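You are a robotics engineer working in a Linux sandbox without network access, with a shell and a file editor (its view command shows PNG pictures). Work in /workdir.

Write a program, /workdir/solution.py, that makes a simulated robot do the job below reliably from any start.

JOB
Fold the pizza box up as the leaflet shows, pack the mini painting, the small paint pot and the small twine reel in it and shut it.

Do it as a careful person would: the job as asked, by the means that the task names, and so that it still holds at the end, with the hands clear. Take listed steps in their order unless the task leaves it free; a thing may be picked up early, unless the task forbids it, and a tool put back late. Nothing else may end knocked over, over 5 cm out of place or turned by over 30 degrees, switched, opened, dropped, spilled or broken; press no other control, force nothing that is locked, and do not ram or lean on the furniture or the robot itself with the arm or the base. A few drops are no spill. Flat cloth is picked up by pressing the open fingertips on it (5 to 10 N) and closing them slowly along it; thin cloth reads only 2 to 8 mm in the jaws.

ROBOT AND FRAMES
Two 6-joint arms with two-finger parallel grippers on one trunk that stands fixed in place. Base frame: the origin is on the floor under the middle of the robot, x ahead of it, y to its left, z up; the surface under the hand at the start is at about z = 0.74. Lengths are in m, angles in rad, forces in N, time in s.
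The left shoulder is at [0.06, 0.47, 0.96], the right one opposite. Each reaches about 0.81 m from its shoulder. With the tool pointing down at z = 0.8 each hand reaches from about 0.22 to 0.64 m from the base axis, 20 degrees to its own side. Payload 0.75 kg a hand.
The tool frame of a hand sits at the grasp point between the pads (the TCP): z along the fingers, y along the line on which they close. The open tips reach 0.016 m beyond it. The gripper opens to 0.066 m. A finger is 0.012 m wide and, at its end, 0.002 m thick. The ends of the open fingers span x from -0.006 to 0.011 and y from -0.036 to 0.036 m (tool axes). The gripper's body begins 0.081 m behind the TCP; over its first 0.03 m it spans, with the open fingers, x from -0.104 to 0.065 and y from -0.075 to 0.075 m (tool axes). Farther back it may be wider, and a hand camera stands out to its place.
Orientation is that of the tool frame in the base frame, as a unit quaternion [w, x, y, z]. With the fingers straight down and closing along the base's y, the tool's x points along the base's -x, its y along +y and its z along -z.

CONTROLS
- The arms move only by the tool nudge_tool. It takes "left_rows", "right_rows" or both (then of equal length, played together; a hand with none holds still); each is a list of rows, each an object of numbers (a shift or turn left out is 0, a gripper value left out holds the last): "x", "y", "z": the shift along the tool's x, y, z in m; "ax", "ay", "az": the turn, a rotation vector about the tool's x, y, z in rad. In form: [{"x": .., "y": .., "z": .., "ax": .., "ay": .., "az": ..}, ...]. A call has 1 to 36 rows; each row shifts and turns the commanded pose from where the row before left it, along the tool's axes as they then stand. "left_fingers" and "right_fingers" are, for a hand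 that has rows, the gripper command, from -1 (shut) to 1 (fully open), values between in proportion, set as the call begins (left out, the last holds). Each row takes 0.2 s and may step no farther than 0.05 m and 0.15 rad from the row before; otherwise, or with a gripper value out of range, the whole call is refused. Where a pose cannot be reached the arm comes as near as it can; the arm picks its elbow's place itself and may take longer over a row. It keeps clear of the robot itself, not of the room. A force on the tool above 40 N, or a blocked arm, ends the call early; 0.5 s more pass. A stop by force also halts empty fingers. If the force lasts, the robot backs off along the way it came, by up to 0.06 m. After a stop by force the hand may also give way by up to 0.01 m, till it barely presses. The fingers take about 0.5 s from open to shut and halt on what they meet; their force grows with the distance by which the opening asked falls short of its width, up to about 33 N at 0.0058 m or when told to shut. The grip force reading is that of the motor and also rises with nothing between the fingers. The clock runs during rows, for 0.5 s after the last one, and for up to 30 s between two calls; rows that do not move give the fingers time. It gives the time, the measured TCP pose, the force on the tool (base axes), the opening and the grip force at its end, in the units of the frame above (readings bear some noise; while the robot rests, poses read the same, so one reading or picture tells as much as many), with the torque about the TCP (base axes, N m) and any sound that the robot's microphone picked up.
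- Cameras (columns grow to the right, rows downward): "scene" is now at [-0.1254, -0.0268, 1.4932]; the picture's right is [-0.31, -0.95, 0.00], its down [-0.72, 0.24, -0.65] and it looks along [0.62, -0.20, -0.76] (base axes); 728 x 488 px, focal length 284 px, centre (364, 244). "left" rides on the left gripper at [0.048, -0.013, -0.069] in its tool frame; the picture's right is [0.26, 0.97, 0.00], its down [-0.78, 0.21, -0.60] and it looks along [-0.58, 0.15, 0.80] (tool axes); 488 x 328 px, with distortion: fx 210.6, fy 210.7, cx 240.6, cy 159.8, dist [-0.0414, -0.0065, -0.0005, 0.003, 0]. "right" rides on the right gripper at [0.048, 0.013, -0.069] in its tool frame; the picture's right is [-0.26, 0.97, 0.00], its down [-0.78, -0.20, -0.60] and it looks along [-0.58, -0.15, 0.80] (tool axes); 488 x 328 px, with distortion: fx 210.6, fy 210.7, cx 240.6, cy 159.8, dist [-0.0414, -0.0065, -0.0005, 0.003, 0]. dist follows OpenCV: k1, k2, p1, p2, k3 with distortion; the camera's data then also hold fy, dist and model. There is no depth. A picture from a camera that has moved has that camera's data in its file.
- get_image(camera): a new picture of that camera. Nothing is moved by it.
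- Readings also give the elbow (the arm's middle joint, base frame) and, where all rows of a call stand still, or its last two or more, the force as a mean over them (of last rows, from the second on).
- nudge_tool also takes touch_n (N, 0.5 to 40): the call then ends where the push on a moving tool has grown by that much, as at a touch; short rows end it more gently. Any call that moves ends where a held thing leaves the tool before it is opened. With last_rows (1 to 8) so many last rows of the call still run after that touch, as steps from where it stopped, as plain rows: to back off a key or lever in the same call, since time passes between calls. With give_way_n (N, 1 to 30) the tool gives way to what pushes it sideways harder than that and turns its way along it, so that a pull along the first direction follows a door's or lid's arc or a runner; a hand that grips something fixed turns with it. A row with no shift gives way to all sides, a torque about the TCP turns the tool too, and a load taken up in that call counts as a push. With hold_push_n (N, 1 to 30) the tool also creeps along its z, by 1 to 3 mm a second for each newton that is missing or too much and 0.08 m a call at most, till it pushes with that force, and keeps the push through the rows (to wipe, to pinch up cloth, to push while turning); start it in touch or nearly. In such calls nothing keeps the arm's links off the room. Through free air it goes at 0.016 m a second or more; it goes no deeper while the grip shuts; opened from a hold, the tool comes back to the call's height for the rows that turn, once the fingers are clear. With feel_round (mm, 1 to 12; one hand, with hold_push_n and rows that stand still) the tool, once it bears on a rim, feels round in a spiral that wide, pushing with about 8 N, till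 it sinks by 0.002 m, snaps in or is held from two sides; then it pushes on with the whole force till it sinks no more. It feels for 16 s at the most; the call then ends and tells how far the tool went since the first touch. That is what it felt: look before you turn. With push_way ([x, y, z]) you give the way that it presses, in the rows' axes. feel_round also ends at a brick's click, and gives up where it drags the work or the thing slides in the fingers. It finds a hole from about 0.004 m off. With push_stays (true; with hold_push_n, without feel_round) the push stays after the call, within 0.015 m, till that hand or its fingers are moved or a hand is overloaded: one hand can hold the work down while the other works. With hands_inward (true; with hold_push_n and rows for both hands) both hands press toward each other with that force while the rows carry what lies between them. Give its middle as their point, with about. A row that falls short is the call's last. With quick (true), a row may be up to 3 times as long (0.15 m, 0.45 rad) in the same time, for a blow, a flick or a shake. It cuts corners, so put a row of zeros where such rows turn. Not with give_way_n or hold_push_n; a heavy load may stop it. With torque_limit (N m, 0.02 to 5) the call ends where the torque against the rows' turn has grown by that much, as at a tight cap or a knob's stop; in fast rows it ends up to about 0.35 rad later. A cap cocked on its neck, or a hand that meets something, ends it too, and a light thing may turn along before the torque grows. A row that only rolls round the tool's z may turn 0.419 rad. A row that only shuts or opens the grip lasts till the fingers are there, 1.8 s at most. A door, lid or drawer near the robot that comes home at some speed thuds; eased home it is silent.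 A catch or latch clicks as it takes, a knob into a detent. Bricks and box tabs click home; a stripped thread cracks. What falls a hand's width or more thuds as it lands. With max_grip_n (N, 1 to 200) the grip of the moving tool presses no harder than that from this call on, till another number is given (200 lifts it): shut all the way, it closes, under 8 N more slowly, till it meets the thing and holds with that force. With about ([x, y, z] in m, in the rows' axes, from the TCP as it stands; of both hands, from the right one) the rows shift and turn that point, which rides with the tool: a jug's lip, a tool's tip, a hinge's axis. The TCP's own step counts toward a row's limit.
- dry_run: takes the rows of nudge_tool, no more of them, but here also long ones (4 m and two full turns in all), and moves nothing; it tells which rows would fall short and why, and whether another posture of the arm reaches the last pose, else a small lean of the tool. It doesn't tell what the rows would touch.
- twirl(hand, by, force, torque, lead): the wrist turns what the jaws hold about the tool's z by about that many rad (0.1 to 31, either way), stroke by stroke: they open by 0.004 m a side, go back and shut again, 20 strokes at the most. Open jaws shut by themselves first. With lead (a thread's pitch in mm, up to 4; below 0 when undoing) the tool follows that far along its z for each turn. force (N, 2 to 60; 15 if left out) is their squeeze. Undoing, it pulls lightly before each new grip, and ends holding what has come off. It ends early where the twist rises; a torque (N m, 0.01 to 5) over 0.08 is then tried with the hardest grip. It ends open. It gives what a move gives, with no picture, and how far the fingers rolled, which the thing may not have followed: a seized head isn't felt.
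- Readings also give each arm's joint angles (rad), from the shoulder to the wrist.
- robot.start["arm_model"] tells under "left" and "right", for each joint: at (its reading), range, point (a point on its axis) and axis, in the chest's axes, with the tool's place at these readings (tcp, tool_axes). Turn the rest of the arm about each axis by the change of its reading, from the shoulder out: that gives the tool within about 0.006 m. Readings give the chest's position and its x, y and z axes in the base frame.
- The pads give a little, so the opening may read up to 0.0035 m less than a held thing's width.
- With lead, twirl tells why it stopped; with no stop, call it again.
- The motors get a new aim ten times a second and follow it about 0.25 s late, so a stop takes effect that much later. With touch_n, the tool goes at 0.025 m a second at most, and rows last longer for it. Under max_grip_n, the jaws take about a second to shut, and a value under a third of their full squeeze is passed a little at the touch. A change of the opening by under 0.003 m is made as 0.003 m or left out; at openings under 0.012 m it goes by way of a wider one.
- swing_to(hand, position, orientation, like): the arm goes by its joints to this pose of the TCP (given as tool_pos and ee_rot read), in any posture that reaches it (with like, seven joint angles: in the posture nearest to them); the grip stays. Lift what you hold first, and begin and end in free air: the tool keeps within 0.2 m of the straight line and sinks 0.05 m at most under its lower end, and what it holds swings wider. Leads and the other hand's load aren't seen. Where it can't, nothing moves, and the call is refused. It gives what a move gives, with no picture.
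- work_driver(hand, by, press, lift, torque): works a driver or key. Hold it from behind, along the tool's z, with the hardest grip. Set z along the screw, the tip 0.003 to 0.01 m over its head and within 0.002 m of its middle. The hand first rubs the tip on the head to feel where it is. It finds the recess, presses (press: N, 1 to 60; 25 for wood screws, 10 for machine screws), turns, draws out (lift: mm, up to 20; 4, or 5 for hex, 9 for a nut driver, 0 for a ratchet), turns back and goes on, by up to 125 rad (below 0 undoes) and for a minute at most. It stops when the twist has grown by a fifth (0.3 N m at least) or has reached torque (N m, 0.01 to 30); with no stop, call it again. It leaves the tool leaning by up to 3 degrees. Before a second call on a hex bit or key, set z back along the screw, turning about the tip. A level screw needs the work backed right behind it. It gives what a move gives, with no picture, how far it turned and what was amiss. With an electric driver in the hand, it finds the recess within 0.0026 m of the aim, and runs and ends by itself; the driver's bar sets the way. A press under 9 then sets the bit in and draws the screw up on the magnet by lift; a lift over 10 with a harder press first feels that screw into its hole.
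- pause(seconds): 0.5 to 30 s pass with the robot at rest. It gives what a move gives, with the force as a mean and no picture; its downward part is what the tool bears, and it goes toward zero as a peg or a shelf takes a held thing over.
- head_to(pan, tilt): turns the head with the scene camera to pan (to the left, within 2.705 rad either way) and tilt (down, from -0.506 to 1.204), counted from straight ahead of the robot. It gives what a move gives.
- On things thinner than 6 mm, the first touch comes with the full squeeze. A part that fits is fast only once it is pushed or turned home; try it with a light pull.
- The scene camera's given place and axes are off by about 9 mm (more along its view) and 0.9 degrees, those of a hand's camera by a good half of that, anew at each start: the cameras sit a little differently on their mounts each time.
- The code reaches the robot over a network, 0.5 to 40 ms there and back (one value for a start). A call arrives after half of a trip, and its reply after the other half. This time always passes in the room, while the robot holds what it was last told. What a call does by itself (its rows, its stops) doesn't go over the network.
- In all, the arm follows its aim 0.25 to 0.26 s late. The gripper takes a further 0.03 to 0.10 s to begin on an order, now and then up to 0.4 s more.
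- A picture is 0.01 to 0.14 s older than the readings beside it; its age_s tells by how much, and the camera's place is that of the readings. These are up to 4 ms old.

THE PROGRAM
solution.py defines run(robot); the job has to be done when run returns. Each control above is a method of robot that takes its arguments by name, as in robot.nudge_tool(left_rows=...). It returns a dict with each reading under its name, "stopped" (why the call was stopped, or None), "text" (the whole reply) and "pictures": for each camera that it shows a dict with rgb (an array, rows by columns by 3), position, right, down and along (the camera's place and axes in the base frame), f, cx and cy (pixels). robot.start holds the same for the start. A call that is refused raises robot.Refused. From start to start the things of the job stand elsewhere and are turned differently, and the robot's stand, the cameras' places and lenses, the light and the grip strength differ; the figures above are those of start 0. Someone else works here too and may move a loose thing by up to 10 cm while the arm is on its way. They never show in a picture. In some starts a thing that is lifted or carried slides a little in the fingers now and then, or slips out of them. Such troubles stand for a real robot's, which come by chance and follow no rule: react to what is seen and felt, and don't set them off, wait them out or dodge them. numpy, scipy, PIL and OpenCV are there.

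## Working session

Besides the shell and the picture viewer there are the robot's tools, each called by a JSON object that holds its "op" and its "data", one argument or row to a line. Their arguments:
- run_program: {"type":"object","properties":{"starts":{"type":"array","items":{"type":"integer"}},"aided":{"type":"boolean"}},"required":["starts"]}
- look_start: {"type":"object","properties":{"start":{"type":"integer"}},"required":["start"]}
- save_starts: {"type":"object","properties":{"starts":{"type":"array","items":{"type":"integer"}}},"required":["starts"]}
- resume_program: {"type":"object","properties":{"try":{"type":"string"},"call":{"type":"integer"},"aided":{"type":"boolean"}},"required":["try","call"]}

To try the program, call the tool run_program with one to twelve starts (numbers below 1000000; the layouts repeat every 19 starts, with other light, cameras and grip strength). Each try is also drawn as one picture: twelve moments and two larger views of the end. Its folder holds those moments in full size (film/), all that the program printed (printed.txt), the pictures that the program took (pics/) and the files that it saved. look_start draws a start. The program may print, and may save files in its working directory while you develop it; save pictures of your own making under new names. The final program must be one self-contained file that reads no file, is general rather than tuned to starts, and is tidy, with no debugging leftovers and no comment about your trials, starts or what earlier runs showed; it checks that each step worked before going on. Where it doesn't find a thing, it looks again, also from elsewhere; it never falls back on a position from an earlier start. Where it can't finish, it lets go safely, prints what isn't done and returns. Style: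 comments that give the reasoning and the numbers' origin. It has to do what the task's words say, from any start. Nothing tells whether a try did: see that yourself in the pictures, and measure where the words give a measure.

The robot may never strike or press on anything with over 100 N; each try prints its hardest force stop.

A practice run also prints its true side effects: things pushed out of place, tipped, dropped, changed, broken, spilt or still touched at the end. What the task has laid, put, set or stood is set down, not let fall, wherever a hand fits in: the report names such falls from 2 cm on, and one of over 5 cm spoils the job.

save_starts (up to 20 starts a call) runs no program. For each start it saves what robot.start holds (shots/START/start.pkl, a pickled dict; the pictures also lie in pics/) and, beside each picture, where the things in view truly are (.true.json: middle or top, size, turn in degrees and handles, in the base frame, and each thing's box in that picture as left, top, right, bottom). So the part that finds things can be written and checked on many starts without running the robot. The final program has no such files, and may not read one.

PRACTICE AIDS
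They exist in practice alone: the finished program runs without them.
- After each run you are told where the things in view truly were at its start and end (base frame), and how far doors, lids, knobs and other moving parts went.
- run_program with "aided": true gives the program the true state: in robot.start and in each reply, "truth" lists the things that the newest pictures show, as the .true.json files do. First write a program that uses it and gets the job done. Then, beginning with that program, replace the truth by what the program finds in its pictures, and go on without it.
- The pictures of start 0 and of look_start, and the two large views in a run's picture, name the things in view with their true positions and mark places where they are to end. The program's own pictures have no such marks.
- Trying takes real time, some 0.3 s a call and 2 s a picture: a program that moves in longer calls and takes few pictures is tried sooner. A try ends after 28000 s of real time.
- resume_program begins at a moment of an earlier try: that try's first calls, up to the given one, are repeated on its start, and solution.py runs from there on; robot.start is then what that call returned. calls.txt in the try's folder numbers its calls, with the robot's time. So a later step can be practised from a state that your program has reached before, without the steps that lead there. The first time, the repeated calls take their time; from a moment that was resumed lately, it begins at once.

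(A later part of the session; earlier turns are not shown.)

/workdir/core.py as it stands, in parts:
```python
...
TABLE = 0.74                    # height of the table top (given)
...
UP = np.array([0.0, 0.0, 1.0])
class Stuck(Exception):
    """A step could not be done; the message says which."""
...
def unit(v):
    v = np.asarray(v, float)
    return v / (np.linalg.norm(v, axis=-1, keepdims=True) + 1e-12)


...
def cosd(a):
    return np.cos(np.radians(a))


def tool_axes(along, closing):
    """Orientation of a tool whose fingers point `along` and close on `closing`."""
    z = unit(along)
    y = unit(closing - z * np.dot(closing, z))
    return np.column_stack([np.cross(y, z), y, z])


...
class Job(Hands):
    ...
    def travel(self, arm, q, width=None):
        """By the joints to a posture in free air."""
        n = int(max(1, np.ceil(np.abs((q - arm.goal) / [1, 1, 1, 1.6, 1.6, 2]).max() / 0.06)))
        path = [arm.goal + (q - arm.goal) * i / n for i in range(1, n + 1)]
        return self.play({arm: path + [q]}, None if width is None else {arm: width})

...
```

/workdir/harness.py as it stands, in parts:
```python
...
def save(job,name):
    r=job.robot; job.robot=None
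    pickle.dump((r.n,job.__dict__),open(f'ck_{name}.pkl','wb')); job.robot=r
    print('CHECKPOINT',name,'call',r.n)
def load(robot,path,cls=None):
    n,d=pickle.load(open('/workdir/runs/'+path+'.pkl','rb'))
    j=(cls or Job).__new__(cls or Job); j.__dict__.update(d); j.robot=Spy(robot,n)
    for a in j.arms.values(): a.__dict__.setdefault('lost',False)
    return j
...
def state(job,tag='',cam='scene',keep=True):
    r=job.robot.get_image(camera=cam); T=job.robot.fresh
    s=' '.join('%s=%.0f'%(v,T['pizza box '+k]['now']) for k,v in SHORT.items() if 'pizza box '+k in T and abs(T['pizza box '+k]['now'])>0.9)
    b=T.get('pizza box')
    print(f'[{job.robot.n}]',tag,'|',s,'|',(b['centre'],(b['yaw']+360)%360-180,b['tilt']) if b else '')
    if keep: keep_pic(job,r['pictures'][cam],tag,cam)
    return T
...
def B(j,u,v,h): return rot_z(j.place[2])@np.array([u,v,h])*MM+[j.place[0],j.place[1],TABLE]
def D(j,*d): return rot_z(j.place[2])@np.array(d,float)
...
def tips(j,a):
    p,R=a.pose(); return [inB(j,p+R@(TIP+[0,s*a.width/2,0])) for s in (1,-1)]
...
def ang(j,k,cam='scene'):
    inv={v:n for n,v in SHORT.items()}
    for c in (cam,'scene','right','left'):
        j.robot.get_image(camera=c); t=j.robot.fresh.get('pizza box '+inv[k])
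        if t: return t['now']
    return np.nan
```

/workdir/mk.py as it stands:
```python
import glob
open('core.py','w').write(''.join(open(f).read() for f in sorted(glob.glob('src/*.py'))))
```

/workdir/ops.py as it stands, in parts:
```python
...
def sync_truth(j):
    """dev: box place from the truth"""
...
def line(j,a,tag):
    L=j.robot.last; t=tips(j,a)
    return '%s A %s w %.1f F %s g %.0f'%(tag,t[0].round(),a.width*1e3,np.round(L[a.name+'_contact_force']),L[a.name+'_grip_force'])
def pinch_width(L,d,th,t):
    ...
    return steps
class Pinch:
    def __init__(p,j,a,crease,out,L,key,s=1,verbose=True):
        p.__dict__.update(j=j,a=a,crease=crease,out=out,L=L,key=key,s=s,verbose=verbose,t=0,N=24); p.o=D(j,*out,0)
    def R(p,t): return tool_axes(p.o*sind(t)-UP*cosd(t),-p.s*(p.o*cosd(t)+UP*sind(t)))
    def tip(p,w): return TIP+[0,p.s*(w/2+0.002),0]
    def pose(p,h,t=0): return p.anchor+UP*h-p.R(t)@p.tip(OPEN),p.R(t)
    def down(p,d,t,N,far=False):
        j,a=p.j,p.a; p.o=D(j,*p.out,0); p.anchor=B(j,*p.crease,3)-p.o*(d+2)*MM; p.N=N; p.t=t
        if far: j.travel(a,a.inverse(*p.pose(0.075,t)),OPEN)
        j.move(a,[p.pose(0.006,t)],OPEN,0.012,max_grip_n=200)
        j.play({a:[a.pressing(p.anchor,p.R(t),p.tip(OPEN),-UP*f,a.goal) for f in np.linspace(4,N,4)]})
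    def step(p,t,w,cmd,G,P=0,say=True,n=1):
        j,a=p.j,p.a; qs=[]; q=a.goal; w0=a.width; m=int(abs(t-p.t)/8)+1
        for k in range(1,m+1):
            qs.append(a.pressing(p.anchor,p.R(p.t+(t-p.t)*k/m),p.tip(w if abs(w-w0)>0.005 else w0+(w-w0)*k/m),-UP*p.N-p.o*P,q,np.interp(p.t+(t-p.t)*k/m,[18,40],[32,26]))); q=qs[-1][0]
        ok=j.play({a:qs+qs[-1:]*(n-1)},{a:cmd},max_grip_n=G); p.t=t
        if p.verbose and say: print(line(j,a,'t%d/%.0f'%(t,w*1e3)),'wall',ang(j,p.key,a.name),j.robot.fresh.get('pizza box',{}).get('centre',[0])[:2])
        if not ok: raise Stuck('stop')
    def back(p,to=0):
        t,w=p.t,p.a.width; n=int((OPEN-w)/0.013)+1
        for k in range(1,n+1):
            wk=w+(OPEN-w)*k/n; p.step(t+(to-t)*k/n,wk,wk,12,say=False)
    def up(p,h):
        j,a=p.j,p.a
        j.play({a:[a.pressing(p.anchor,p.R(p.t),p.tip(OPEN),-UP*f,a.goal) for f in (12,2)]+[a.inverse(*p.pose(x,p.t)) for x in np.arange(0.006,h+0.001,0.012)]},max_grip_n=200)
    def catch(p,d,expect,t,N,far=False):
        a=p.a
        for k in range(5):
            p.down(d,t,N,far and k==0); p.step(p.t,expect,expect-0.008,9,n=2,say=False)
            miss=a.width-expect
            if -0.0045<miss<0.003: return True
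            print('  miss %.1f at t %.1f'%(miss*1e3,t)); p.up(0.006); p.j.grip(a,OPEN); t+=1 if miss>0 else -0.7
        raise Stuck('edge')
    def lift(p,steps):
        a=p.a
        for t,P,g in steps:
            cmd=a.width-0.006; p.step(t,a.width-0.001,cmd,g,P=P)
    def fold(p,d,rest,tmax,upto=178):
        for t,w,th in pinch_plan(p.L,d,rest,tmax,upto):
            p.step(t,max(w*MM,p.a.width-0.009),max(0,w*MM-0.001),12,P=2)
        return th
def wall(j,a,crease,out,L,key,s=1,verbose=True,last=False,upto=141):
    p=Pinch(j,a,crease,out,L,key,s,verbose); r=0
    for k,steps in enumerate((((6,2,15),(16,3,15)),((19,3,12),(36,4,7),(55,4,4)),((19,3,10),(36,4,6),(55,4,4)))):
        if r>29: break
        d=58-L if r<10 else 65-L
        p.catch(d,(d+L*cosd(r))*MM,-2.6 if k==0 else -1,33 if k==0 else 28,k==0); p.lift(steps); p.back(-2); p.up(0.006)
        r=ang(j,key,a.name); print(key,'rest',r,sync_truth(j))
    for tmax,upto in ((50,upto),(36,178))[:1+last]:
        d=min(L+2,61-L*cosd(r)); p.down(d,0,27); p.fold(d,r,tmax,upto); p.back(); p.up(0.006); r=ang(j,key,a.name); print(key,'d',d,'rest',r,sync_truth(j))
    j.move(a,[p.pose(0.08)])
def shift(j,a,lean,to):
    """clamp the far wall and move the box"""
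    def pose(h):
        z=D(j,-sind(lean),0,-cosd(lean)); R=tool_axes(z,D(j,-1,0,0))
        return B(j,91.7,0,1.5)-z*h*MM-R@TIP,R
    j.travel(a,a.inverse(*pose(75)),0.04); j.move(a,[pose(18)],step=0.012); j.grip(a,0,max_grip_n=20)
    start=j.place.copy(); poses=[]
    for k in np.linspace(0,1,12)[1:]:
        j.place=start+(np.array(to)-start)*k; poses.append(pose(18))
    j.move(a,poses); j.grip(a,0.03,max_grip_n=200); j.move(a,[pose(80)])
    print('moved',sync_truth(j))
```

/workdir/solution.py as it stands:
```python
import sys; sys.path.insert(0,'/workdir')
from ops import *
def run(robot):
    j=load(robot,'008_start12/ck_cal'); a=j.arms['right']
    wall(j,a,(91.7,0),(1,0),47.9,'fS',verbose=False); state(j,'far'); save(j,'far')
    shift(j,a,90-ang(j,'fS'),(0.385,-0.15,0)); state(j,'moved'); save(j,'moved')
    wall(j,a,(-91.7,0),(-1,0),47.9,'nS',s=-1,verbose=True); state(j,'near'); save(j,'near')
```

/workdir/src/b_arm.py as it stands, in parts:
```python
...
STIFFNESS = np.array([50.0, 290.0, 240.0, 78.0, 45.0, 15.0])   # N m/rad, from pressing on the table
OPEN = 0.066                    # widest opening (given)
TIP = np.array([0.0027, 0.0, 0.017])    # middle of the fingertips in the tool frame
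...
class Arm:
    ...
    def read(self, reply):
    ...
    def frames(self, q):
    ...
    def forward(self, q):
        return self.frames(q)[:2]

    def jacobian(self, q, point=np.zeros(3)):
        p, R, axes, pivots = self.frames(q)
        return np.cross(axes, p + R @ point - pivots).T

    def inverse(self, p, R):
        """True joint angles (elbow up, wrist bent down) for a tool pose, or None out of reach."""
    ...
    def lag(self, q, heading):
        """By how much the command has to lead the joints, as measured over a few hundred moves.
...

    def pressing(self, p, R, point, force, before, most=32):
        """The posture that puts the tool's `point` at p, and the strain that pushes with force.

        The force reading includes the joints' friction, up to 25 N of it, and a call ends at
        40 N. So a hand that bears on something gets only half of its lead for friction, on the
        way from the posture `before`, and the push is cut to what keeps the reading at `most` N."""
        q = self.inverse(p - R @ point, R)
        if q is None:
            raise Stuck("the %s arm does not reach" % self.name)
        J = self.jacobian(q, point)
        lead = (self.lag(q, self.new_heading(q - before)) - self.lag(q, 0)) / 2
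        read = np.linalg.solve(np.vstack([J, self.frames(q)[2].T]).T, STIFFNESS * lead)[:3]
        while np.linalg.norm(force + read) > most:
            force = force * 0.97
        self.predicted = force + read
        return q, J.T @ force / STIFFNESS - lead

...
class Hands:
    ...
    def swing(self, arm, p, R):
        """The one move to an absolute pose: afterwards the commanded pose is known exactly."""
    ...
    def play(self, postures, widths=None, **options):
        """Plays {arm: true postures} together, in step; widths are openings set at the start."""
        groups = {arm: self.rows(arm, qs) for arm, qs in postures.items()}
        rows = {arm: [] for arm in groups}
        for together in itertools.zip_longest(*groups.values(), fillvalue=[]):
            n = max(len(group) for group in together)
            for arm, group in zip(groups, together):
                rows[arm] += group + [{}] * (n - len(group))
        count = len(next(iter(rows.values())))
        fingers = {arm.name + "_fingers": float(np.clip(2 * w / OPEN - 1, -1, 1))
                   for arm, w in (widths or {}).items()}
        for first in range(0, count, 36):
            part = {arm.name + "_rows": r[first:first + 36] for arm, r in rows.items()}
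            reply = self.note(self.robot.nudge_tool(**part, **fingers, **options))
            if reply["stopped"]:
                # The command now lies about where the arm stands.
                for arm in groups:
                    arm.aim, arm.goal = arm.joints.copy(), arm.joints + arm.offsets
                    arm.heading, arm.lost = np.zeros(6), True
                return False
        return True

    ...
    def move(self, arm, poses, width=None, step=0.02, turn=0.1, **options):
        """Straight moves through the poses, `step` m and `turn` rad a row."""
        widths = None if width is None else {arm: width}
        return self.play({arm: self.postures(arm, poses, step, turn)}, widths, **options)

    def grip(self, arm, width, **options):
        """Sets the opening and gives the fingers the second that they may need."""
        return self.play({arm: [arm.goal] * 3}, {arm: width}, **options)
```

```bash
cd /workdir && python3 - <<'EOF'
s=open('ops.py').read()
s=s.replace("m=int(abs(t-p.t)/8)+1","m=int(abs(t-p.t)/5)+1")
s=s.replace("[18,40],[32,26])","[18,40],[32,26]) if p.N>15 else 22")
s=s.replace("        t,w=p.t,p.a.width; n=","        p.N=14; t,w=p.t,p.a.width; n=")
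s=s.replace("if not ok: raise Stuck('stop')","if not ok: raise Stopped()")
s=s.replace("class Pinch:","""class Stopped(Exception): pass
def recover(j,a,h=0.06):
    p,R=a.pose()
    j.move(a,[(p+UP*0.006,R)]); j.grip(a,OPEN,max_grip_n=200); j.move(a,[(p+UP*h,R)]); j.swing(a,*a.forward(a.joints+0))
class Pinch:""")
i=s.index("def wall("); k=s.index("def shift(")
s=s[:i]+'''def wall(j,a,crease,out,L,key,s=1,verbose=True,want=68,upto=141):
    p=Pinch(j,a,crease,out,L,key,s,verbose); r=ang(j,key,a.name); far=True
    for k in range(8):
        if r>=want: break
        try:
            if r<29:
                d=58-L if r<10 else 65-L
                p.catch(d,(d+L*cosd(r))*MM,-2.6 if r<2 else -1,31 if r<2 else 27,far)
                p.lift(((6,2,15),(16,3,15)) if r<2 else ((19,3,12),(36,4,7),(55,4,4))); p.back(-2)
            else:
                d=min(L+2,61-L*cosd(r)); p.down(d,0,24,far); p.fold(d,r,*((50,upto) if r<60 or upto<150 else (36,178))); p.back()
            p.up(0.006); far=False
        except Stopped:
            recover(j,a); far=True
        r=ang(j,key,a.name); print(key,'d %.0f rest'%d,r,sync_truth(j))
    j.move(a,[p.pose(0.08)])
'''+s[k:]
open('ops.py','w').write(s)
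EOF
```

```text
(no output)
```

{"op": "resume_program", "data": {
  "try": "008_start12",
  "call": 34,
  "aided": true
}}

```text
start 12: the program crashed; ended at 84 s after 7 calls; force stops 0; side effects: kit box is still touched; picture: runs/036_start12/film.png
truly, at the start (base frame, m): pizza box middle [0.368, -0.109, 0.741], turned 165.0 degrees; mini painting middle [0.455, 0.193, 0.752], turned -92.0 degrees; pizza box inside top [0.367, -0.11, 0.743], turned 165.0 degrees; small paint pot middle [0.365, 0.197, 0.754], turned -92.0 degrees; small twine reel middle [0.288, 0.199, 0.754], turned -92.0 degrees; pizza box right side middle [0.256, -0.079, 0.741], turned to 0.0 degrees (shut 90.0, open 0.0); pizza box right front ear middle [0.287, 0.039, 0.741], turned to -0.0 degrees (shut 90.0, open 0.0); pizza box front wall middle [0.399, 0.008, 0.741], turned to -0.0 degrees (shut 90.0, open 0.0); pizza box right back ear middle [0.226, -0.196, 0.741], turned to 0.0 degrees (shut 90.0, open 0.0); pizza box wall top middle [0.406, 0.034, 0.741], turned to -0.0 degrees (shut 90.0, open 0.0); pizza box inner wall middle [0.412, 0.06, 0.741], turned to 0.0 degrees (shut 90.0, open 0.0); pizza box back wall middle [0.337, -0.226, 0.741], turned to -0.0 degrees (shut 90.0, open 0.0); pizza box left side middle [0.48, -0.138, 0.741], turned to 0.0 degrees (shut 90.0, open 0.0); pizza box left front ear middle [0.511, -0.02, 0.741], turned to -0.0 degrees (shut 90.0, open 0.0); pizza box left back ear middle [0.449, -0.255, 0.741], turned to 0.0 degrees (shut 90.0, open 0.0); kit tray middle [0.375, 0.196, 0.745], turned -92.0 degrees
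truly, at the end (base frame, m): pizza box middle [0.368, -0.109, 0.741], turned 165.0 degrees; mini painting middle [0.455, 0.193, 0.752], turned -92.0 degrees; pizza box inside top [0.367, -0.11, 0.743], turned 165.0 degrees; small paint pot middle [0.365, 0.197, 0.754], turned -92.0 degrees; small twine reel middle [0.288, 0.199, 0.754], turned -92.0 degrees; pizza box left side middle [0.48, -0.138, 0.741], turned to 0.0 degrees (shut 90.0, open 0.0); pizza box left front ear middle [0.511, -0.02, 0.742], turned to 0.0 degrees (shut 90.0, open 0.0); pizza box left back ear middle [0.449, -0.255, 0.741], turned to 0.0 degrees (shut 90.0, open 0.0); pizza box front wall middle [0.399, 0.008, 0.741], turned to 0.0 degrees (shut 90.0, open 0.0); pizza box back wall middle [0.337, -0.226, 0.741], turned to 0.0 degrees (shut 90.0, open 0.0); pizza box wall top middle [0.406, 0.034, 0.742], turned to -0.0 degrees (shut 90.0, open 0.0); pizza box inner wall middle [0.412, 0.06, 0.742], turned to -0.0 degrees (shut 90.0, open 0.0); pizza box right side middle [0.256, -0.079, 0.741], turned to 0.0 degrees (shut 90.0, open 0.0); box leaflet middle [0.643, -0.112, 0.873], turned -87.0 degrees; pizza box right front ear middle [0.287, 0.039, 0.742], turned to -0.0 degrees (shut 90.0, open 0.0); pizza box right back ear middle [0.226, -0.196, 0.741], turned to 0.0 degrees (shut 90.0, open 0.0)
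truly, parts that move: pizza box right side turns from 90 (shut) to 0 (open) degrees: 0 at the start, 0 to 0 on the way, 0 at the end; pizza box right front ear turns from 90 (shut) to 0 (open) degrees: -0 at the start, -0 to -0 on the way, -0 at the end; pizza box front wall turns from 90 (shut) to 0 (open) degrees: -0 at the start, -0 to -0 on the way, 0 at the end; pizza box right back ear turns from 90 (shut) to 0 (open) degrees: 0 at the start, 0 to 0 on the way, 0 at the end; pizza box wall top turns from 90 (shut) to 0 (open) degrees: -0 at the start, -0 to -0 on the way, -0 at the end; pizza box inner wall turns from 90 (shut) to 0 (open) degrees: 0 at the start, 0 to 0 on the way, -0 at the end; pizza box back wall turns from 90 (shut) to 0 (open) degrees: -0 at the start, -0 to -0 on the way, 0 at the end; pizza box left side turns from 90 (shut) to 0 (open) degrees: 0 at the start, 0 to 0 on the way, 0 at the end
Traceback (most recent call last):
  File "solution.py", line 5, in run
    wall(j,a,(91.7,0),(1,0),47.9,'fS',verbose=False); state(j,'far'); save(j,'far')
    ~~~~^^^^^^^^^^^^^^^^^^^^^^^^^^^^^^^^^^^^^^^^^^^^
  File "/workdir/ops.py", line 84, in wall
    d=min(L+2,61-L*cosd(r)); p.down(d,0,24,far); p.fold(d,r,*((50,upto) if r<60 or upto<150 else (36,178))); p.back()
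                                                 ~~~~~~^^^^^^^^^^^^^^^^^^^^^^^^^^^^^^^^^^^^^^^^^^^^^^^^^^^^
  File "/workdir/ops.py", line 71, in fold
    for t,w,th in pinch_plan(p.L,d,rest,tmax,upto):
                  ~~~~~~~~~~^^^^^^^^^^^^^^^^^^^^^^
  File "/workdir/ops.py", line 21, in pinch_plan
    for th in np.arange(rest+8,upto+0.1,1.0):
              ~~~~~~~~~^^^^^^^^^^^^^^^^^^^^^
ValueError: arange: cannot compute length
```

```bash
cd /workdir && python3 - <<'EOF'
s=open('ops.py').read()
s=s.replace("r=ang(j,key,a.name); far=True","r=0; far=True")
open('ops.py','w').write(s)
s=open('solution.py').read()
open('solution.py','w').write(s)
EOF
tail -12 runs/036_start12/calls.txt | cut -c1-150
```

```text
30 69.1 s nudge_tool
31 69.2 s get_image
32 71.1 s nudge_tool
33 71.2 s get_image
34 76.5 s nudge_tool
35 76.6 s get_image
36 76.6 s get_image
37 76.7 s get_image
38 76.7 s get_image
39 81.3 s nudge_tool
40 83.0 s nudge_tool
41 84.4 s nudge_tool
```

{"op": "resume_program", "data": {
  "try": "008_start12",
  "call": 34,
  "aided": true
}}

```text
start 12: the program ran to its end; ended at 189 s after 108 calls; force stops 2, the hardest at 46 N; side effects: kit box is still touched; picture: runs/037_start12/film.png
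truly, at the start (base frame, m): pizza box middle [0.368, -0.109, 0.741], turned 165.0 degrees; mini painting middle [0.455, 0.193, 0.752], turned -92.0 degrees; pizza box inside top [0.367, -0.11, 0.743], turned 165.0 degrees; small paint pot middle [0.365, 0.197, 0.754], turned -92.0 degrees; small twine reel middle [0.288, 0.199, 0.754], turned -92.0 degrees; pizza box right side middle [0.256, -0.079, 0.741], turned to 0.0 degrees (shut 90.0, open 0.0); pizza box right front ear middle [0.287, 0.039, 0.741], turned to -0.0 degrees (shut 90.0, open 0.0); pizza box front wall middle [0.399, 0.008, 0.741], turned to -0.0 degrees (shut 90.0, open 0.0); pizza box right back ear middle [0.226, -0.196, 0.741], turned to 0.0 degrees (shut 90.0, open 0.0); pizza box wall top middle [0.406, 0.034, 0.741], turned to -0.0 degrees (shut 90.0, open 0.0); pizza box inner wall middle [0.412, 0.06, 0.741], turned to 0.0 degrees (shut 90.0, open 0.0); pizza box back wall middle [0.337, -0.226, 0.741], turned to -0.0 degrees (shut 90.0, open 0.0); pizza box left side middle [0.48, -0.138, 0.741], turned to 0.0 degrees (shut 90.0, open 0.0); pizza box left front ear middle [0.511, -0.02, 0.741], turned to -0.0 degrees (shut 90.0, open 0.0); pizza box left back ear middle [0.449, -0.255, 0.741], turned to 0.0 degrees (shut 90.0, open 0.0); kit tray middle [0.375, 0.196, 0.745], turned -92.0 degrees
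truly, at the end (base frame, m): pizza box middle [0.356, -0.147, 0.881], turned 179.0 degrees; mini painting middle [0.455, 0.193, 0.752], turned -92.0 degrees; pizza box inside top [0.354, -0.149, 0.882], turned 179.0 degrees; small paint pot middle [0.365, 0.197, 0.754], turned -92.0 degrees; small twine reel middle [0.288, 0.199, 0.754], turned -92.0 degrees; pizza box right side middle [0.289, -0.146, 0.806], turned to 73.3 degrees (shut 90.0, open 0.0); pizza box right back ear middle [0.287, -0.266, 0.806], turned to 0.5 degrees (shut 90.0, open 0.0); pizza box right front ear middle [0.291, -0.024, 0.806], turned to -0.0 degrees (shut 90.0, open 0.0); pizza box back wall middle [0.355, -0.268, 0.881], turned to -3.0 degrees (shut 90.0, open 0.0); pizza box front wall middle [0.358, -0.026, 0.881], turned to 0.3 degrees (shut 90.0, open 0.0); pizza box left side middle [0.381, -0.147, 0.978], turned to 75.7 degrees (shut 90.0, open 0.0); pizza box wall top middle [0.358, 0.001, 0.881], turned to -0.0 degrees (shut 90.0, open 0.0); pizza box inner wall middle [0.358, 0.028, 0.881], turned to 0.0 degrees (shut 90.0, open 0.0); pizza box left back ear middle [0.38, -0.268, 0.979], turned to -2.4 degrees (shut 90.0, open 0.0); pizza box left front ear middle [0.385, -0.025, 0.979], turned to -2.6 degrees (shut 90.0, open 0.0); pizza box right lid wing middle [0.311, -0.386, 0.783], turned to 0.4 degrees (shut 90.0, open 0.0)
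truly, parts that move: pizza box right side turns from 90 (shut) to 0 (open) degrees: 0 at the start, 0 to 140.9 on the way, 73.3 at the end; pizza box right front ear turns from 90 (shut) to 0 (open) degrees: -0 at the start, -13 to 0.3 on the way, -0 at the end; pizza box front wall turns from 90 (shut) to 0 (open) degrees: -0 at the start, -0 to 0.5 on the way, 0.3 at the end; pizza box right back ear turns from 90 (shut) to 0 (open) degrees: 0 at the start, -13 to 1.2 on the way, 0.5 at the end; pizza box wall top turns from 90 (shut) to 0 (open) degrees: -0 at the start, -0 to -0 on the way, -0 at the end; pizza box inner wall turns from 90 (shut) to 0 (open) degrees: 0 at the start, 0 to 0 on the way, 0 at the end; pizza box back wall turns from 90 (shut) to 0 (open) degrees: -0 at the start, -3.6 to 0.3 on the way, -3 at the end; pizza box left side turns from 90 (shut) to 0 (open) degrees: 0 at the start, 0 to 142.9 on the way, 75.7 at the end
fS d 10 rest 4.4 [ 365. -109.  -15.]
fS d 10 rest 32.0 [ 365. -108.  -15.]
   [66] STOPPED stopped in row 1 (right hand): the held thing left the tool; the commanded pose is now the measured one
   [66] stopped in row 1 (right hand): the held thing left the tool; the commanded pose is now the measured one
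fS d 20 rest 77.0 [ 349. -103.  -15.]
[74] far | fS=77 fFE=-2 fBE=-2 | ([0.349, -0.104, 0.741], -15.0, 0)
CHECKPOINT far call 74
moved [ 386. -151.   -1.]
[83] moved | fS=76 fFE=-2 fBE=-2 nBE=1 | ([0.386, -0.151, 0.742], -1.0, 0)
CHECKPOINT moved call 83
t6/55 A [-140.   -0.    9.] w 55.8 F [-7. -6. 28.] g 16 wall 10.4 [0.385, -0.151]
t16/55 A [-137.   -0.   18.] w 55.2 F [-11.  -9.  30.] g 14 wall 21.8 [0.385, -0.151]
   [92] STOPPED stopped in row 2 (right hand): the force on the tool passed its limit at 46 N (the readings are from after the stop); the commanded pose is now the measured one
nS d 10 rest 4.4 [ 387. -151.   -1.]
t19/57 A [-136.   -2.   21.] w 55.8 F [-13. -11.  31.] g 13 wall 28.5 [0.386, -0.151]
t36/55 A [-125.    0.   35.] w 53.3 F [-13. -11.  28.] g 5 wall 48.5 [0.388, -0.15]
t55/52 A [-109.    1.   45.] w 50.5 F [-13. -10.  27.] g 3 wall 69.2 [0.39, -0.149]
nS d 10 rest 32.5 [ 390. -150.   -1.]
t0/58 A [-130.   -3.    3.] w 58.6 F [-3. -1. 24.] g 5 wall 35.5 [0.39, -0.15]
t0/50 A [-125.   -3.    3.] w 53.3 F [-4. -4. 27.] g 4 wall 47.0 [0.39, -0.15]
t0/44 A [-116.   -3.    3.] w 44.6 F [-5. -4. 23.] g 4 wall 58.1 [0.39, -0.15]
t0/36 A [-110.   -3.    3.] w 38.1 F [-7. -5. 25.] g 3 wall 67.2 [0.39, -0.15]
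t16/31 A [-99.  -3.  11.] w 28.5 F [-9. -9. 26.] g 0 wall 92.3 [0.39, -0.15]
t32/28 A [-94.  -2.  18.] w 27.0 F [-14. -13.  31.] g 0 wall 107.7 [0.39, -0.15]
t48/24 A [-84.  -1.  19.] w 20.5 F [-12. -11.  25.] g 0 wall 126.9 [0.391, -0.149]
t50/16 A [-79.  -1.  15.] w 14.3 F [-14. -11.  28.] g 2 wall 137.7 [0.391, -0.149]
t50/13 A [-78.  -0.  14.] w 13.0 F [-13. -12.  28.] g 6 wall 140.9 [0.392, -0.148]
   [134] STOPPED stopped in row 1 (right hand): the force on the tool passed its limit at 40 N (the readings are from after the stop); the commanded pose is now the measured one
nS d 21 rest 73.8 [ 410. -146.   -1.]
[142] near | fS=76 nS=73 fFE=-3 fBE=-2 B=-3 | ([0.356, -0.147, 0.881], -1.0, 62)
CHECKPOINT near call 142
```

```bash
cd /workdir && python3 - <<'EOF'
s=open('src/b_arm.py').read()
s=s.replace("""                # The command now lies about where the arm stands.
                for arm in groups:
                    arm.aim, arm.goal = arm.joints.copy(), arm.joints + arm.offsets
                    arm.heading, arm.lost = np.zeros(6), True
""","""                for arm in groups:
                    arm.aim, arm.goal = arm.joints + arm.strain_read(reply), arm.joints + arm.offsets
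                    arm.heading, arm.lost = np.zeros(6), True
""")
s=s.replace("""    def pressing(self""","""    def strain_read(self, reply):
        \"\"\"How far the command lies beyond the joints, going by what the motors pull with.\"\"\"
        wrench = np.r_[reply[self.name + "_contact_force"], reply[self.name + "_ft_torque"]]
        J = np.vstack([self.jacobian(self.joints), self.frames(self.joints)[2].T])
        return self.lag(self.joints, 0) - J.T @ wrench / STIFFNESS

    def pressing(self""")
open('src/b_arm.py','w').write(s)
s=open('ops.py').read()
s=s.replace("p.N=14; t,w=p.t,p.a.width; n=int((OPEN-w)/0.013)+1","p.N=12; p.strict=False; t,w=p.t,p.a.width; n=int((OPEN-w)/0.008)+1; p.step(t,w,None,12,say=False)")
s=s.replace("{a:cmd},max_grip_n=G); p.t=t","None if cmd is None else {a:cmd},max_grip_n=G if cmd is not None else p.G); p.t=t; p.G=G if cmd is not None else p.G")
s=s.replace("if not ok: raise Stopped()","if p.verbose and not a.lost: p.j.errs=getattr(p.j,'errs',[])+[(a.forward(a.aim)[0]-a.forward(a.joints+a.strain_read(j.robot.last))[0])*1e3]\n        if not ok and p.strict: raise Stopped()")
s=s.replace("p.N=N; p.t=t","p.N=N; p.t=t; p.strict=True")
s=s.replace("(19,3,12),(36,4,7),(55,4,4))); p.back(-2)","(19,3,12),(36,4,7),(55,4,4)))")
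s=s.replace("else (36,178))); p.back()\n            p.up(0.006); far=False\n        except Stopped:\n            recover(j,a); far=True","else (36,178)))\n        except Stopped: pass\n        p.back(); p.up(0.006); far=a.lost\n        if a.lost: j.move(a,[p.pose(0.07)]); resync(j,a)")
i=s.index("def recover"); k=s.index("class Pinch")
s=s[:i]+"def resync(j,a): j.swing(a,*a.forward(a.joints+0))\n"+s[k:]
s=s.replace("t=tips(j,a)\n    return '%s A %s w %.1f F %s g %.0f'%(tag,t[0].round()","t=min(tips(j,a),key=lambda t:t[2]+abs(t[0])*0.1)\n    return '%s A %s w %.1f F %s g %.0f'%(tag,t.round()")
open('ops.py','w').write(s)
EOF
python3 mk.py
cat > solution.py <<'EOF'
import sys; sys.path.insert(0,'/workdir')
from ops import *
def run(robot):
    j=load(robot,'037_start12/ck_moved'); a=j.arms['right']
    wall(j,a,(-91.7,0),(-1,0),47.9,'nS',s=-1,verbose=True); state(j,'near'); save(j,'near')
    print(np.mean(j.errs,0),np.std(j.errs,0))
EOF
```

```text
(no output)
```

{"op": "resume_program", "data": {
  "try": "037_start12",
  "call": 83,
  "aided": true
}}

```text
start 12: the program ran to its end; ended at 199 s after 69 calls; force stops 1, the hardest at 40 N; side effects: none; picture: runs/038_start12/film.png
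truly, at the start (base frame, m): pizza box middle [0.368, -0.109, 0.741], turned 165.0 degrees; mini painting middle [0.455, 0.193, 0.752], turned -92.0 degrees; pizza box inside top [0.367, -0.11, 0.743], turned 165.0 degrees; small paint pot middle [0.365, 0.197, 0.754], turned -92.0 degrees; small twine reel middle [0.288, 0.199, 0.754], turned -92.0 degrees; pizza box right side middle [0.256, -0.079, 0.741], turned to 0.0 degrees (shut 90.0, open 0.0); pizza box right front ear middle [0.287, 0.039, 0.741], turned to -0.0 degrees (shut 90.0, open 0.0); pizza box front wall middle [0.399, 0.008, 0.741], turned to -0.0 degrees (shut 90.0, open 0.0); pizza box right back ear middle [0.226, -0.196, 0.741], turned to 0.0 degrees (shut 90.0, open 0.0); pizza box wall top middle [0.406, 0.034, 0.741], turned to -0.0 degrees (shut 90.0, open 0.0); pizza box inner wall middle [0.412, 0.06, 0.741], turned to 0.0 degrees (shut 90.0, open 0.0); pizza box back wall middle [0.337, -0.226, 0.741], turned to -0.0 degrees (shut 90.0, open 0.0); pizza box left side middle [0.48, -0.138, 0.741], turned to 0.0 degrees (shut 90.0, open 0.0); pizza box left front ear middle [0.511, -0.02, 0.741], turned to -0.0 degrees (shut 90.0, open 0.0); pizza box left back ear middle [0.449, -0.255, 0.741], turned to 0.0 degrees (shut 90.0, open 0.0); kit tray middle [0.375, 0.196, 0.745], turned -92.0 degrees
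truly, at the end (base frame, m): pizza box middle [0.4, -0.15, 0.742], turned 179.0 degrees; mini painting middle [0.455, 0.193, 0.752], turned -92.0 degrees; pizza box inside top [0.4, -0.151, 0.743], turned 179.0 degrees; small paint pot middle [0.365, 0.197, 0.754], turned -92.0 degrees; small twine reel middle [0.288, 0.199, 0.754], turned -92.0 degrees; pizza box right side middle [0.303, -0.147, 0.765], turned to 76.3 degrees (shut 90.0, open 0.0); pizza box right back ear middle [0.3, -0.267, 0.765], turned to 0.3 degrees (shut 90.0, open 0.0); pizza box right front ear middle [0.306, -0.025, 0.765], turned to 0.0 degrees (shut 90.0, open 0.0); pizza box back wall middle [0.397, -0.27, 0.742], turned to -0.0 degrees (shut 90.0, open 0.0); pizza box front wall middle [0.403, -0.029, 0.742], turned to 0.1 degrees (shut 90.0, open 0.0); pizza box wall top middle [0.404, -0.001, 0.742], turned to -0.0 degrees (shut 90.0, open 0.0); pizza box left side middle [0.497, -0.152, 0.765], turned to 75.8 degrees (shut 90.0, open 0.0); pizza box inner wall middle [0.404, 0.026, 0.742], turned to -0.0 degrees (shut 90.0, open 0.0); pizza box left back ear middle [0.495, -0.272, 0.764], turned to -2.4 degrees (shut 90.0, open 0.0); pizza box left front ear middle [0.502, -0.03, 0.764], turned to -2.6 degrees (shut 90.0, open 0.0); pizza box right lid wing middle [0.288, -0.386, 0.742], turned to 0.2 degrees (shut 90.0, open 0.0)
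truly, parts that move: pizza box right side turns from 90 (shut) to 0 (open) degrees: 0 at the start, 0 to 140.9 on the way, 76.3 at the end; pizza box right front ear turns from 90 (shut) to 0 (open) degrees: -0 at the start, -13.4 to 0.3 on the way, 0 at the end; pizza box front wall turns from 90 (shut) to 0 (open) degrees: -0 at the start, -0 to 0.9 on the way, 0.1 at the end; pizza box right back ear turns from 90 (shut) to 0 (open) degrees: 0 at the start, -13.4 to 1.2 on the way, 0.3 at the end; pizza box wall top turns from 90 (shut) to 0 (open) degrees: -0 at the start, -0 to -0 on the way, -0 at the end; pizza box inner wall turns from 90 (shut) to 0 (open) degrees: 0 at the start, 0 to 0 on the way, -0 at the end; pizza box back wall turns from 90 (shut) to 0 (open) degrees: -0 at the start, -3.1 to 0.3 on the way, -0 at the end; pizza box left side turns from 90 (shut) to 0 (open) degrees: 0 at the start, 0 to 142.9 on the way, 75.8 at the end
t6/56 A [-84.   0.   3.] w 55.8 F [-7. -6. 29.] g 17 wall 10.3 [0.385, -0.151]
t16/55 A [-84.   0.   3.] w 55.2 F [-12.  -9.  31.] g 14 wall 21.8 [0.385, -0.151]
   [93] STOPPED stopped in row 1 (right hand): the force on the tool passed its limit at 40 N (the readings are from after the stop); the commanded pose is now the measured one
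nS d 10 rest 4.9 [ 389. -151.   -1.]
t19/57 A [-83.  -2.   4.] w 55.8 F [-12. -10.  30.] g 9 wall 28.7 [0.389, -0.151]
t36/55 A [-81.  -1.   4.] w 53.3 F [-14. -11.  29.] g 5 wall 48.7 [0.39, -0.15]
   [108] STOPPED stopped in row 4 (right hand): the held thing left the tool; the commanded pose is now the measured one
   [108] stopped in row 4 (right hand): the held thing left the tool; the commanded pose is now the measured one
t55/52 A [-81.   2.   5.] w 47.1 F [-0. -1.  2.] g 0 wall 30.6 [0.397, -0.149]
nS d 10 rest 30.6 [ 396. -152.   -2.]
t0/58 A [-72.  -3.   3.] w 58.3 F [-6. -5. 27.] g 4 wall 35.7 [0.396, -0.152]
t0/50 A [-72.  -3.   3.] w 50.5 F [-6. -5. 25.] g 4 wall 49.0 [0.396, -0.152]
t0/42 A [-71.  -3.   3.] w 45.3 F [-7. -7. 26.] g 3 wall 56.5 [0.396, -0.152]
t0/36 A [-72.  -3.   3.] w 36.9 F [-6. -5. 25.] g 4 wall 67.3 [0.396, -0.152]
t16/30 A [-72.  -3.   3.] w 27.9 F [-9. -9. 28.] g 0 wall 93.4 [0.396, -0.152]
t32/27 A [-71.  -3.   4.] w 26.4 F [-14. -12.  30.] g 0 wall 108.2 [0.396, -0.152]
t48/23 A [-71.  -2.   4.] w 19.8 F [-13. -11.  27.] g 0 wall 127.8 [0.397, -0.151]
t50/15 A [-70.  -1.   4.] w 13.9 F [-14. -11.  27.] g 2 wall 138.0 [0.398, -0.15]
t50/13 A [-69.  -0.   4.] w 13.0 F [-13. -11.  27.] g 6 wall 140.9 [0.398, -0.15]
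nS d 20 rest 76.3 [ 400. -150.   -1.]
[152] near | fS=76 nS=76 fFE=-3 fBE=-2 | ([0.4, -0.15, 0.742], -1.0, 0)
CHECKPOINT near call 152
[-6.5 -4.  -0. ] [10.9  5.5  4.2]
```

```bash
cd /workdir && python3 - <<'EOF'
s=open('src/b_arm.py').read()
s=s.replace("arm.aim, arm.goal = arm.joints + arm.strain_read(reply), arm.joints + arm.offsets","arm.aim, arm.goal = arm.joints.copy(), arm.joints + arm.offsets")
i=s.index("    def strain_read"); k=s.index("    def pressing")
s=s[:i]+s[k:]
open('src/b_arm.py','w').write(s)
s=open('ops.py').read()
i=s.index("        if p.verbose and not a.lost"); k=s.index("        if not ok and p.strict")
s=s[:i]+s[k:]
s+='''
def tool(j,lean,closing):
    """lean: (du,dv) degrees by which the hand's body leans that way; closing: box frame"""
    z=-unit([np.tan(np.radians(lean[0])),np.tan(np.radians(lean[1])),1])
    return tool_axes(D(j,*z),D(j,*closing))
def at(j,p,R,w=0,s=0): return B(j,*p)-R@(TIP+[0,s*w/2,0]),R
def go_over(j,a,pose,w=None,h=0.10):
    p,R=a.forward(a.goal)
    j.travel(a,a.inverse(pose[0]+UP*max(0,TABLE+h-pose[0][2]),pose[1]),w)
def hold(j,a,u,v,R,N=14):
    go_over(j,a,at(j,(u,v,3),R),0.0); j.move(a,[at(j,(u,v,9),R)],step=0.012)
    j.play({a:[a.pressing(B(j,u,v,3),R,TIP,-UP*f,a.goal) for f in np.linspace(3,N,3)]})
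def release(j,a,h=0.09):
    p,R=a.forward(a.goal); j.move(a,[(p+UP*0.003,R),(p+UP*h,R)],step=0.012)
def ear(j,a,s,e,R,key):
    P=lambda x,b,h=20: at(j,(s*(91.7-x),e*(92.9+b),h),R)
    go_over(j,a,P(-32,34),0.0); j.move(a,[P(-32,34),P(0,34),P(18,28),P(24,19)],step=0.01); r=[ang(j,key,a.name)]
    j.move(a,[P(0,19)],0.046,step=0.012); j.move(a,[P(0,-30)],step=0.01); r+=[ang(j,key,a.name)]
    j.grip(a,0,max_grip_n=10); r+=[ang(j,key,a.name),a.width*1e3]
    j.grip(a,0.046,max_grip_n=200); j.move(a,[P(0,20),P(0,22,75)],step=0.012); r+=[ang(j,key,a.name)]
    print(key,r)
'''
open('ops.py','w').write(s)
EOF
python3 mk.py
cat > solution.py <<'EOF'
import sys; sys.path.insert(0,'/workdir')
from ops import *
def run(robot):
    j=load(robot,'038_start12/ck_near'); a=j.arms['right']; l=j.arms['left']
    hold(j,l,0,185,tool(j,(-10,28),(0.35,-1,0))); state(j,'held')
    for s,e,key in ((-1,-1,'nBE'),(1,-1,'fBE'),(1,1,'fFE'),(-1,1,'nFE')):
        R=tool(j,(0,-15*(e>0)),(-1,0,0)); print(a.inverse(*at(j,(s*91,e*93,20),R)),R[:,0])
        ear(j,a,s,e,R,key); state(j,key)
    save(j,'ears')
EOF
python3 - <<'EOF'
import sys; sys.path.insert(0,'/workdir')
from ops import *
class Rb: start={}; Refused=None
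j=load(Rb,'038_start12/ck_near'); a=j.arms['right']; l=j.arms['left']; print(a.goal)
for c in ((0.35,-1,0),(-0.35,1,0)): print(l.inverse(*at(j,(0,185,3),tool(j,(-10,28),c))))
for c in (1,-1):
  R=tool(j,(0,-15),(c,0,0)); print(a.inverse(*at(j,(91,93,20),R)),R[:,0])
EOF
```

```text
[ 1.   0.4  1.9  0.   0.9 -0.6]
[-0.8  0.7  1.6 -0.6  0.4  2.5]
[-0.8  0.7  1.6 -0.6  0.4 -0.6]
[0.7 1.  1.  0.2 1.  2.2] [0.  1.  0.3]
[ 0.7  1.   1.   0.2  1.  -1. ] [-0.  -1.  -0.3]
```

```bash
cd /workdir && sed -i 's/(0.35,-1,0)/(-0.35,1,0)/; s/R=tool(j,(0,-15\*(e>0)),(-1,0,0)); print(a.inverse(\*at(j,(s\*91,e\*93,20),R)),R\[:,0\])/R=tool(j,(0,-15*(e>0)),(e,0,0))/' solution.py && cat solution.py
```

```text
import sys; sys.path.insert(0,'/workdir')
from ops import *
def run(robot):
    j=load(robot,'038_start12/ck_near'); a=j.arms['right']; l=j.arms['left']
    hold(j,l,0,185,tool(j,(-10,28),(-0.35,1,0))); state(j,'held')
    for s,e,key in ((-1,-1,'nBE'),(1,-1,'fBE'),(1,1,'fFE'),(-1,1,'nFE')):
        R=tool(j,(0,-15*(e>0)),(e,0,0))
        ear(j,a,s,e,R,key); state(j,key)
    save(j,'ears')
```

{"op": "resume_program", "data": {
  "try": "038_start12",
  "call": 152,
  "aided": true
}}

```text
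start 12: the program crashed; ended at 240 s after 28 calls; force stops 1, the hardest at 40 N; side effects: kit box inner is still touched; picture: runs/039_start12/film.png
truly, at the start (base frame, m): pizza box middle [0.368, -0.109, 0.741], turned 165.0 degrees; mini painting middle [0.455, 0.193, 0.752], turned -92.0 degrees; pizza box inside top [0.367, -0.11, 0.743], turned 165.0 degrees; small paint pot middle [0.365, 0.197, 0.754], turned -92.0 degrees; small twine reel middle [0.288, 0.199, 0.754], turned -92.0 degrees; pizza box right side middle [0.256, -0.079, 0.741], turned to 0.0 degrees (shut 90.0, open 0.0); pizza box right front ear middle [0.287, 0.039, 0.741], turned to -0.0 degrees (shut 90.0, open 0.0); pizza box front wall middle [0.399, 0.008, 0.741], turned to -0.0 degrees (shut 90.0, open 0.0); pizza box right back ear middle [0.226, -0.196, 0.741], turned to 0.0 degrees (shut 90.0, open 0.0); pizza box wall top middle [0.406, 0.034, 0.741], turned to -0.0 degrees (shut 90.0, open 0.0); pizza box inner wall middle [0.412, 0.06, 0.741], turned to 0.0 degrees (shut 90.0, open 0.0); pizza box back wall middle [0.337, -0.226, 0.741], turned to -0.0 degrees (shut 90.0, open 0.0); pizza box left side middle [0.48, -0.138, 0.741], turned to 0.0 degrees (shut 90.0, open 0.0); pizza box left front ear middle [0.511, -0.02, 0.741], turned to -0.0 degrees (shut 90.0, open 0.0); pizza box left back ear middle [0.449, -0.255, 0.741], turned to 0.0 degrees (shut 90.0, open 0.0); kit tray middle [0.375, 0.196, 0.745], turned -92.0 degrees
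truly, at the end (base frame, m): pizza box middle [0.425, -0.137, 0.742], turned -176.0 degrees; mini painting middle [0.455, 0.193, 0.752], turned -92.0 degrees; pizza box inside top [0.426, -0.138, 0.743], turned -176.0 degrees; small paint pot middle [0.365, 0.197, 0.754], turned -92.0 degrees; small twine reel middle [0.288, 0.199, 0.754], turned -92.0 degrees; pizza box inner wall middle [0.413, 0.038, 0.741], turned to 0.2 degrees (shut 90.0, open 0.0); pizza box wall top middle [0.415, 0.011, 0.741], turned to -0.2 degrees (shut 90.0, open 0.0); pizza box front wall middle [0.417, -0.016, 0.741], turned to 0.0 degrees (shut 90.0, open 0.0); pizza box left back ear middle [0.532, -0.249, 0.765], turned to -2.5 degrees (shut 90.0, open 0.0); pizza box back wall middle [0.434, -0.257, 0.742], turned to -0.1 degrees (shut 90.0, open 0.0); pizza box right front ear middle [0.32, -0.022, 0.765], turned to 0.0 degrees (shut 90.0, open 0.0); pizza box left front ear middle [0.515, -0.008, 0.764], turned to -2.7 degrees (shut 90.0, open 0.0); pizza box lid middle [0.443, -0.372, 0.741], turned to 0.1 degrees (shut 90.0, open 0.0); pizza box left lid wing middle [0.548, -0.368, 0.742], turned to 0.4 degrees (shut 90.0, open 0.0); kit tray middle [0.375, 0.196, 0.745], turned -92.0 degrees; pizza box left side middle [0.523, -0.13, 0.765], turned to 75.7 degrees (shut 90.0, open 0.0)
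truly, parts that move: pizza box right side turns from 90 (shut) to 0 (open) degrees: 0 at the start, 0 to 140.9 on the way, 76.4 at the end; pizza box right front ear turns from 90 (shut) to 0 (open) degrees: -0 at the start, -13.4 to 0.3 on the way, 0 at the end; pizza box front wall turns from 90 (shut) to 0 (open) degrees: -0 at the start, -0 to 0.9 on the way, 0 at the end; pizza box right back ear turns from 90 (shut) to 0 (open) degrees: 0 at the start, -13.4 to 11 on the way, 1.4 at the end; pizza box wall top turns from 90 (shut) to 0 (open) degrees: -0 at the start, -0.2 to -0 on the way, -0.2 at the end; pizza box inner wall turns from 90 (shut) to 0 (open) degrees: 0 at the start, 0 to 0.2 on the way, 0.2 at the end; pizza box back wall turns from 90 (shut) to 0 (open) degrees: -0 at the start, -4.4 to 0.2 on the way, -0.1 at the end; pizza box left side turns from 90 (shut) to 0 (open) degrees: 0 at the start, 0 to 76 on the way, 75.7 at the end
[156] held | fS=76 nS=76 fFE=-3 fBE=-2 | ([0.4, -0.149, 0.741], -1.0, 0)
nBE [11.0, 1.4, 1.3, 0.0, 1.4]
[168] nBE | nS=76 fFE=-3 nBE=1 | ([0.425, -0.137, 0.742], 4.0, 0)
fBE [-2.5, -2.5, -2.5, 0.0, -2.5]
[180] fBE | fS=76 fFE=-3 fBE=-2 | ([0.425, -0.137, 0.742], 4.0, 0)
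Traceback (most recent call last):
  File "solution.py", line 8, in run
    ear(j,a,s,e,R,key); state(j,key)
    ~~~^^^^^^^^^^^^^^^
  File "/workdir/ops.py", line 115, in ear
    go_over(j,a,P(-32,34),0.0); j.move(a,[P(-32,34),P(0,34),P(18,28),P(24,19)],step=0.01); r=[ang(j,key,a.name)]
    ~~~~~~~^^^^^^^^^^^^^^^^^^^
  File "/workdir/ops.py", line 107, in go_over
    j.travel(a,a.inverse(pose[0]+UP*max(0,TABLE+h-pose[0][2]),pose[1]),w)
    ~~~~~~~~^^^^^^^^^^^^^^^^^^^^^^^^^^^^^^^^^^^^^^^^^^^^^^^^^^^^^^^^^^^^^
  File "/workdir/core.py", line 701, in travel
    n = int(max(1, np.ceil(np.abs((q - arm.goal) / [1, 1, 1, 1.6, 1.6, 2]).max() / 0.06)))
                                   ~~^~~~~~~~~~
TypeError: unsupported operand type(s) for -: 'NoneType' and 'float'
```

```bash
cd /workdir && python3 - <<'EOF'
s=open('ops.py').read()
s=s.replace("go_over(j,a,P(-32,34),0.0); j.move(a,[P(-32,34),P(0,34),P(18,28),P(24,19)],step=0.01); r=[ang(j,key,a.name)]",
"k=55+4*(e>0); go_over(j,a,P(-32,k),0.0); j.move(a,[P(-32,k),P(-12,k),P(3,k-3)],step=0.01); r=[ang(j,key,a.name),ang(j,key[0]+'S',a.name)]; j.move(a,[P(17,k-10),P(27,33),P(28,19)],step=0.01); r+=[ang(j,key,a.name),ang(j,key[0]+'S',a.name)]")
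open('ops.py','w').write(s)
EOF
cat > solution.py <<'EOF'
import sys; sys.path.insert(0,'/workdir')
from ops import *
def run(robot):
    j=load(robot,'038_start12/ck_near'); a=j.arms['right']; l=j.arms['left']
    shift(j,a,14,(0.38,-0.19,0))
    hold(j,l,0,185,tool(j,(-10,28),(-0.35,1,0))); state(j,'held'); save(j,'held')
    for s,e,key in ((-1,-1,'nBE'),(1,-1,'fBE'),(1,1,'fFE'),(-1,1,'nFE')):
        R=tool(j,(0,-20*(e>0)),(e,0,0))
        ear(j,a,s,e,R,key); state(j,key)
    save(j,'ears')
EOF
```

```text
(no output)
```

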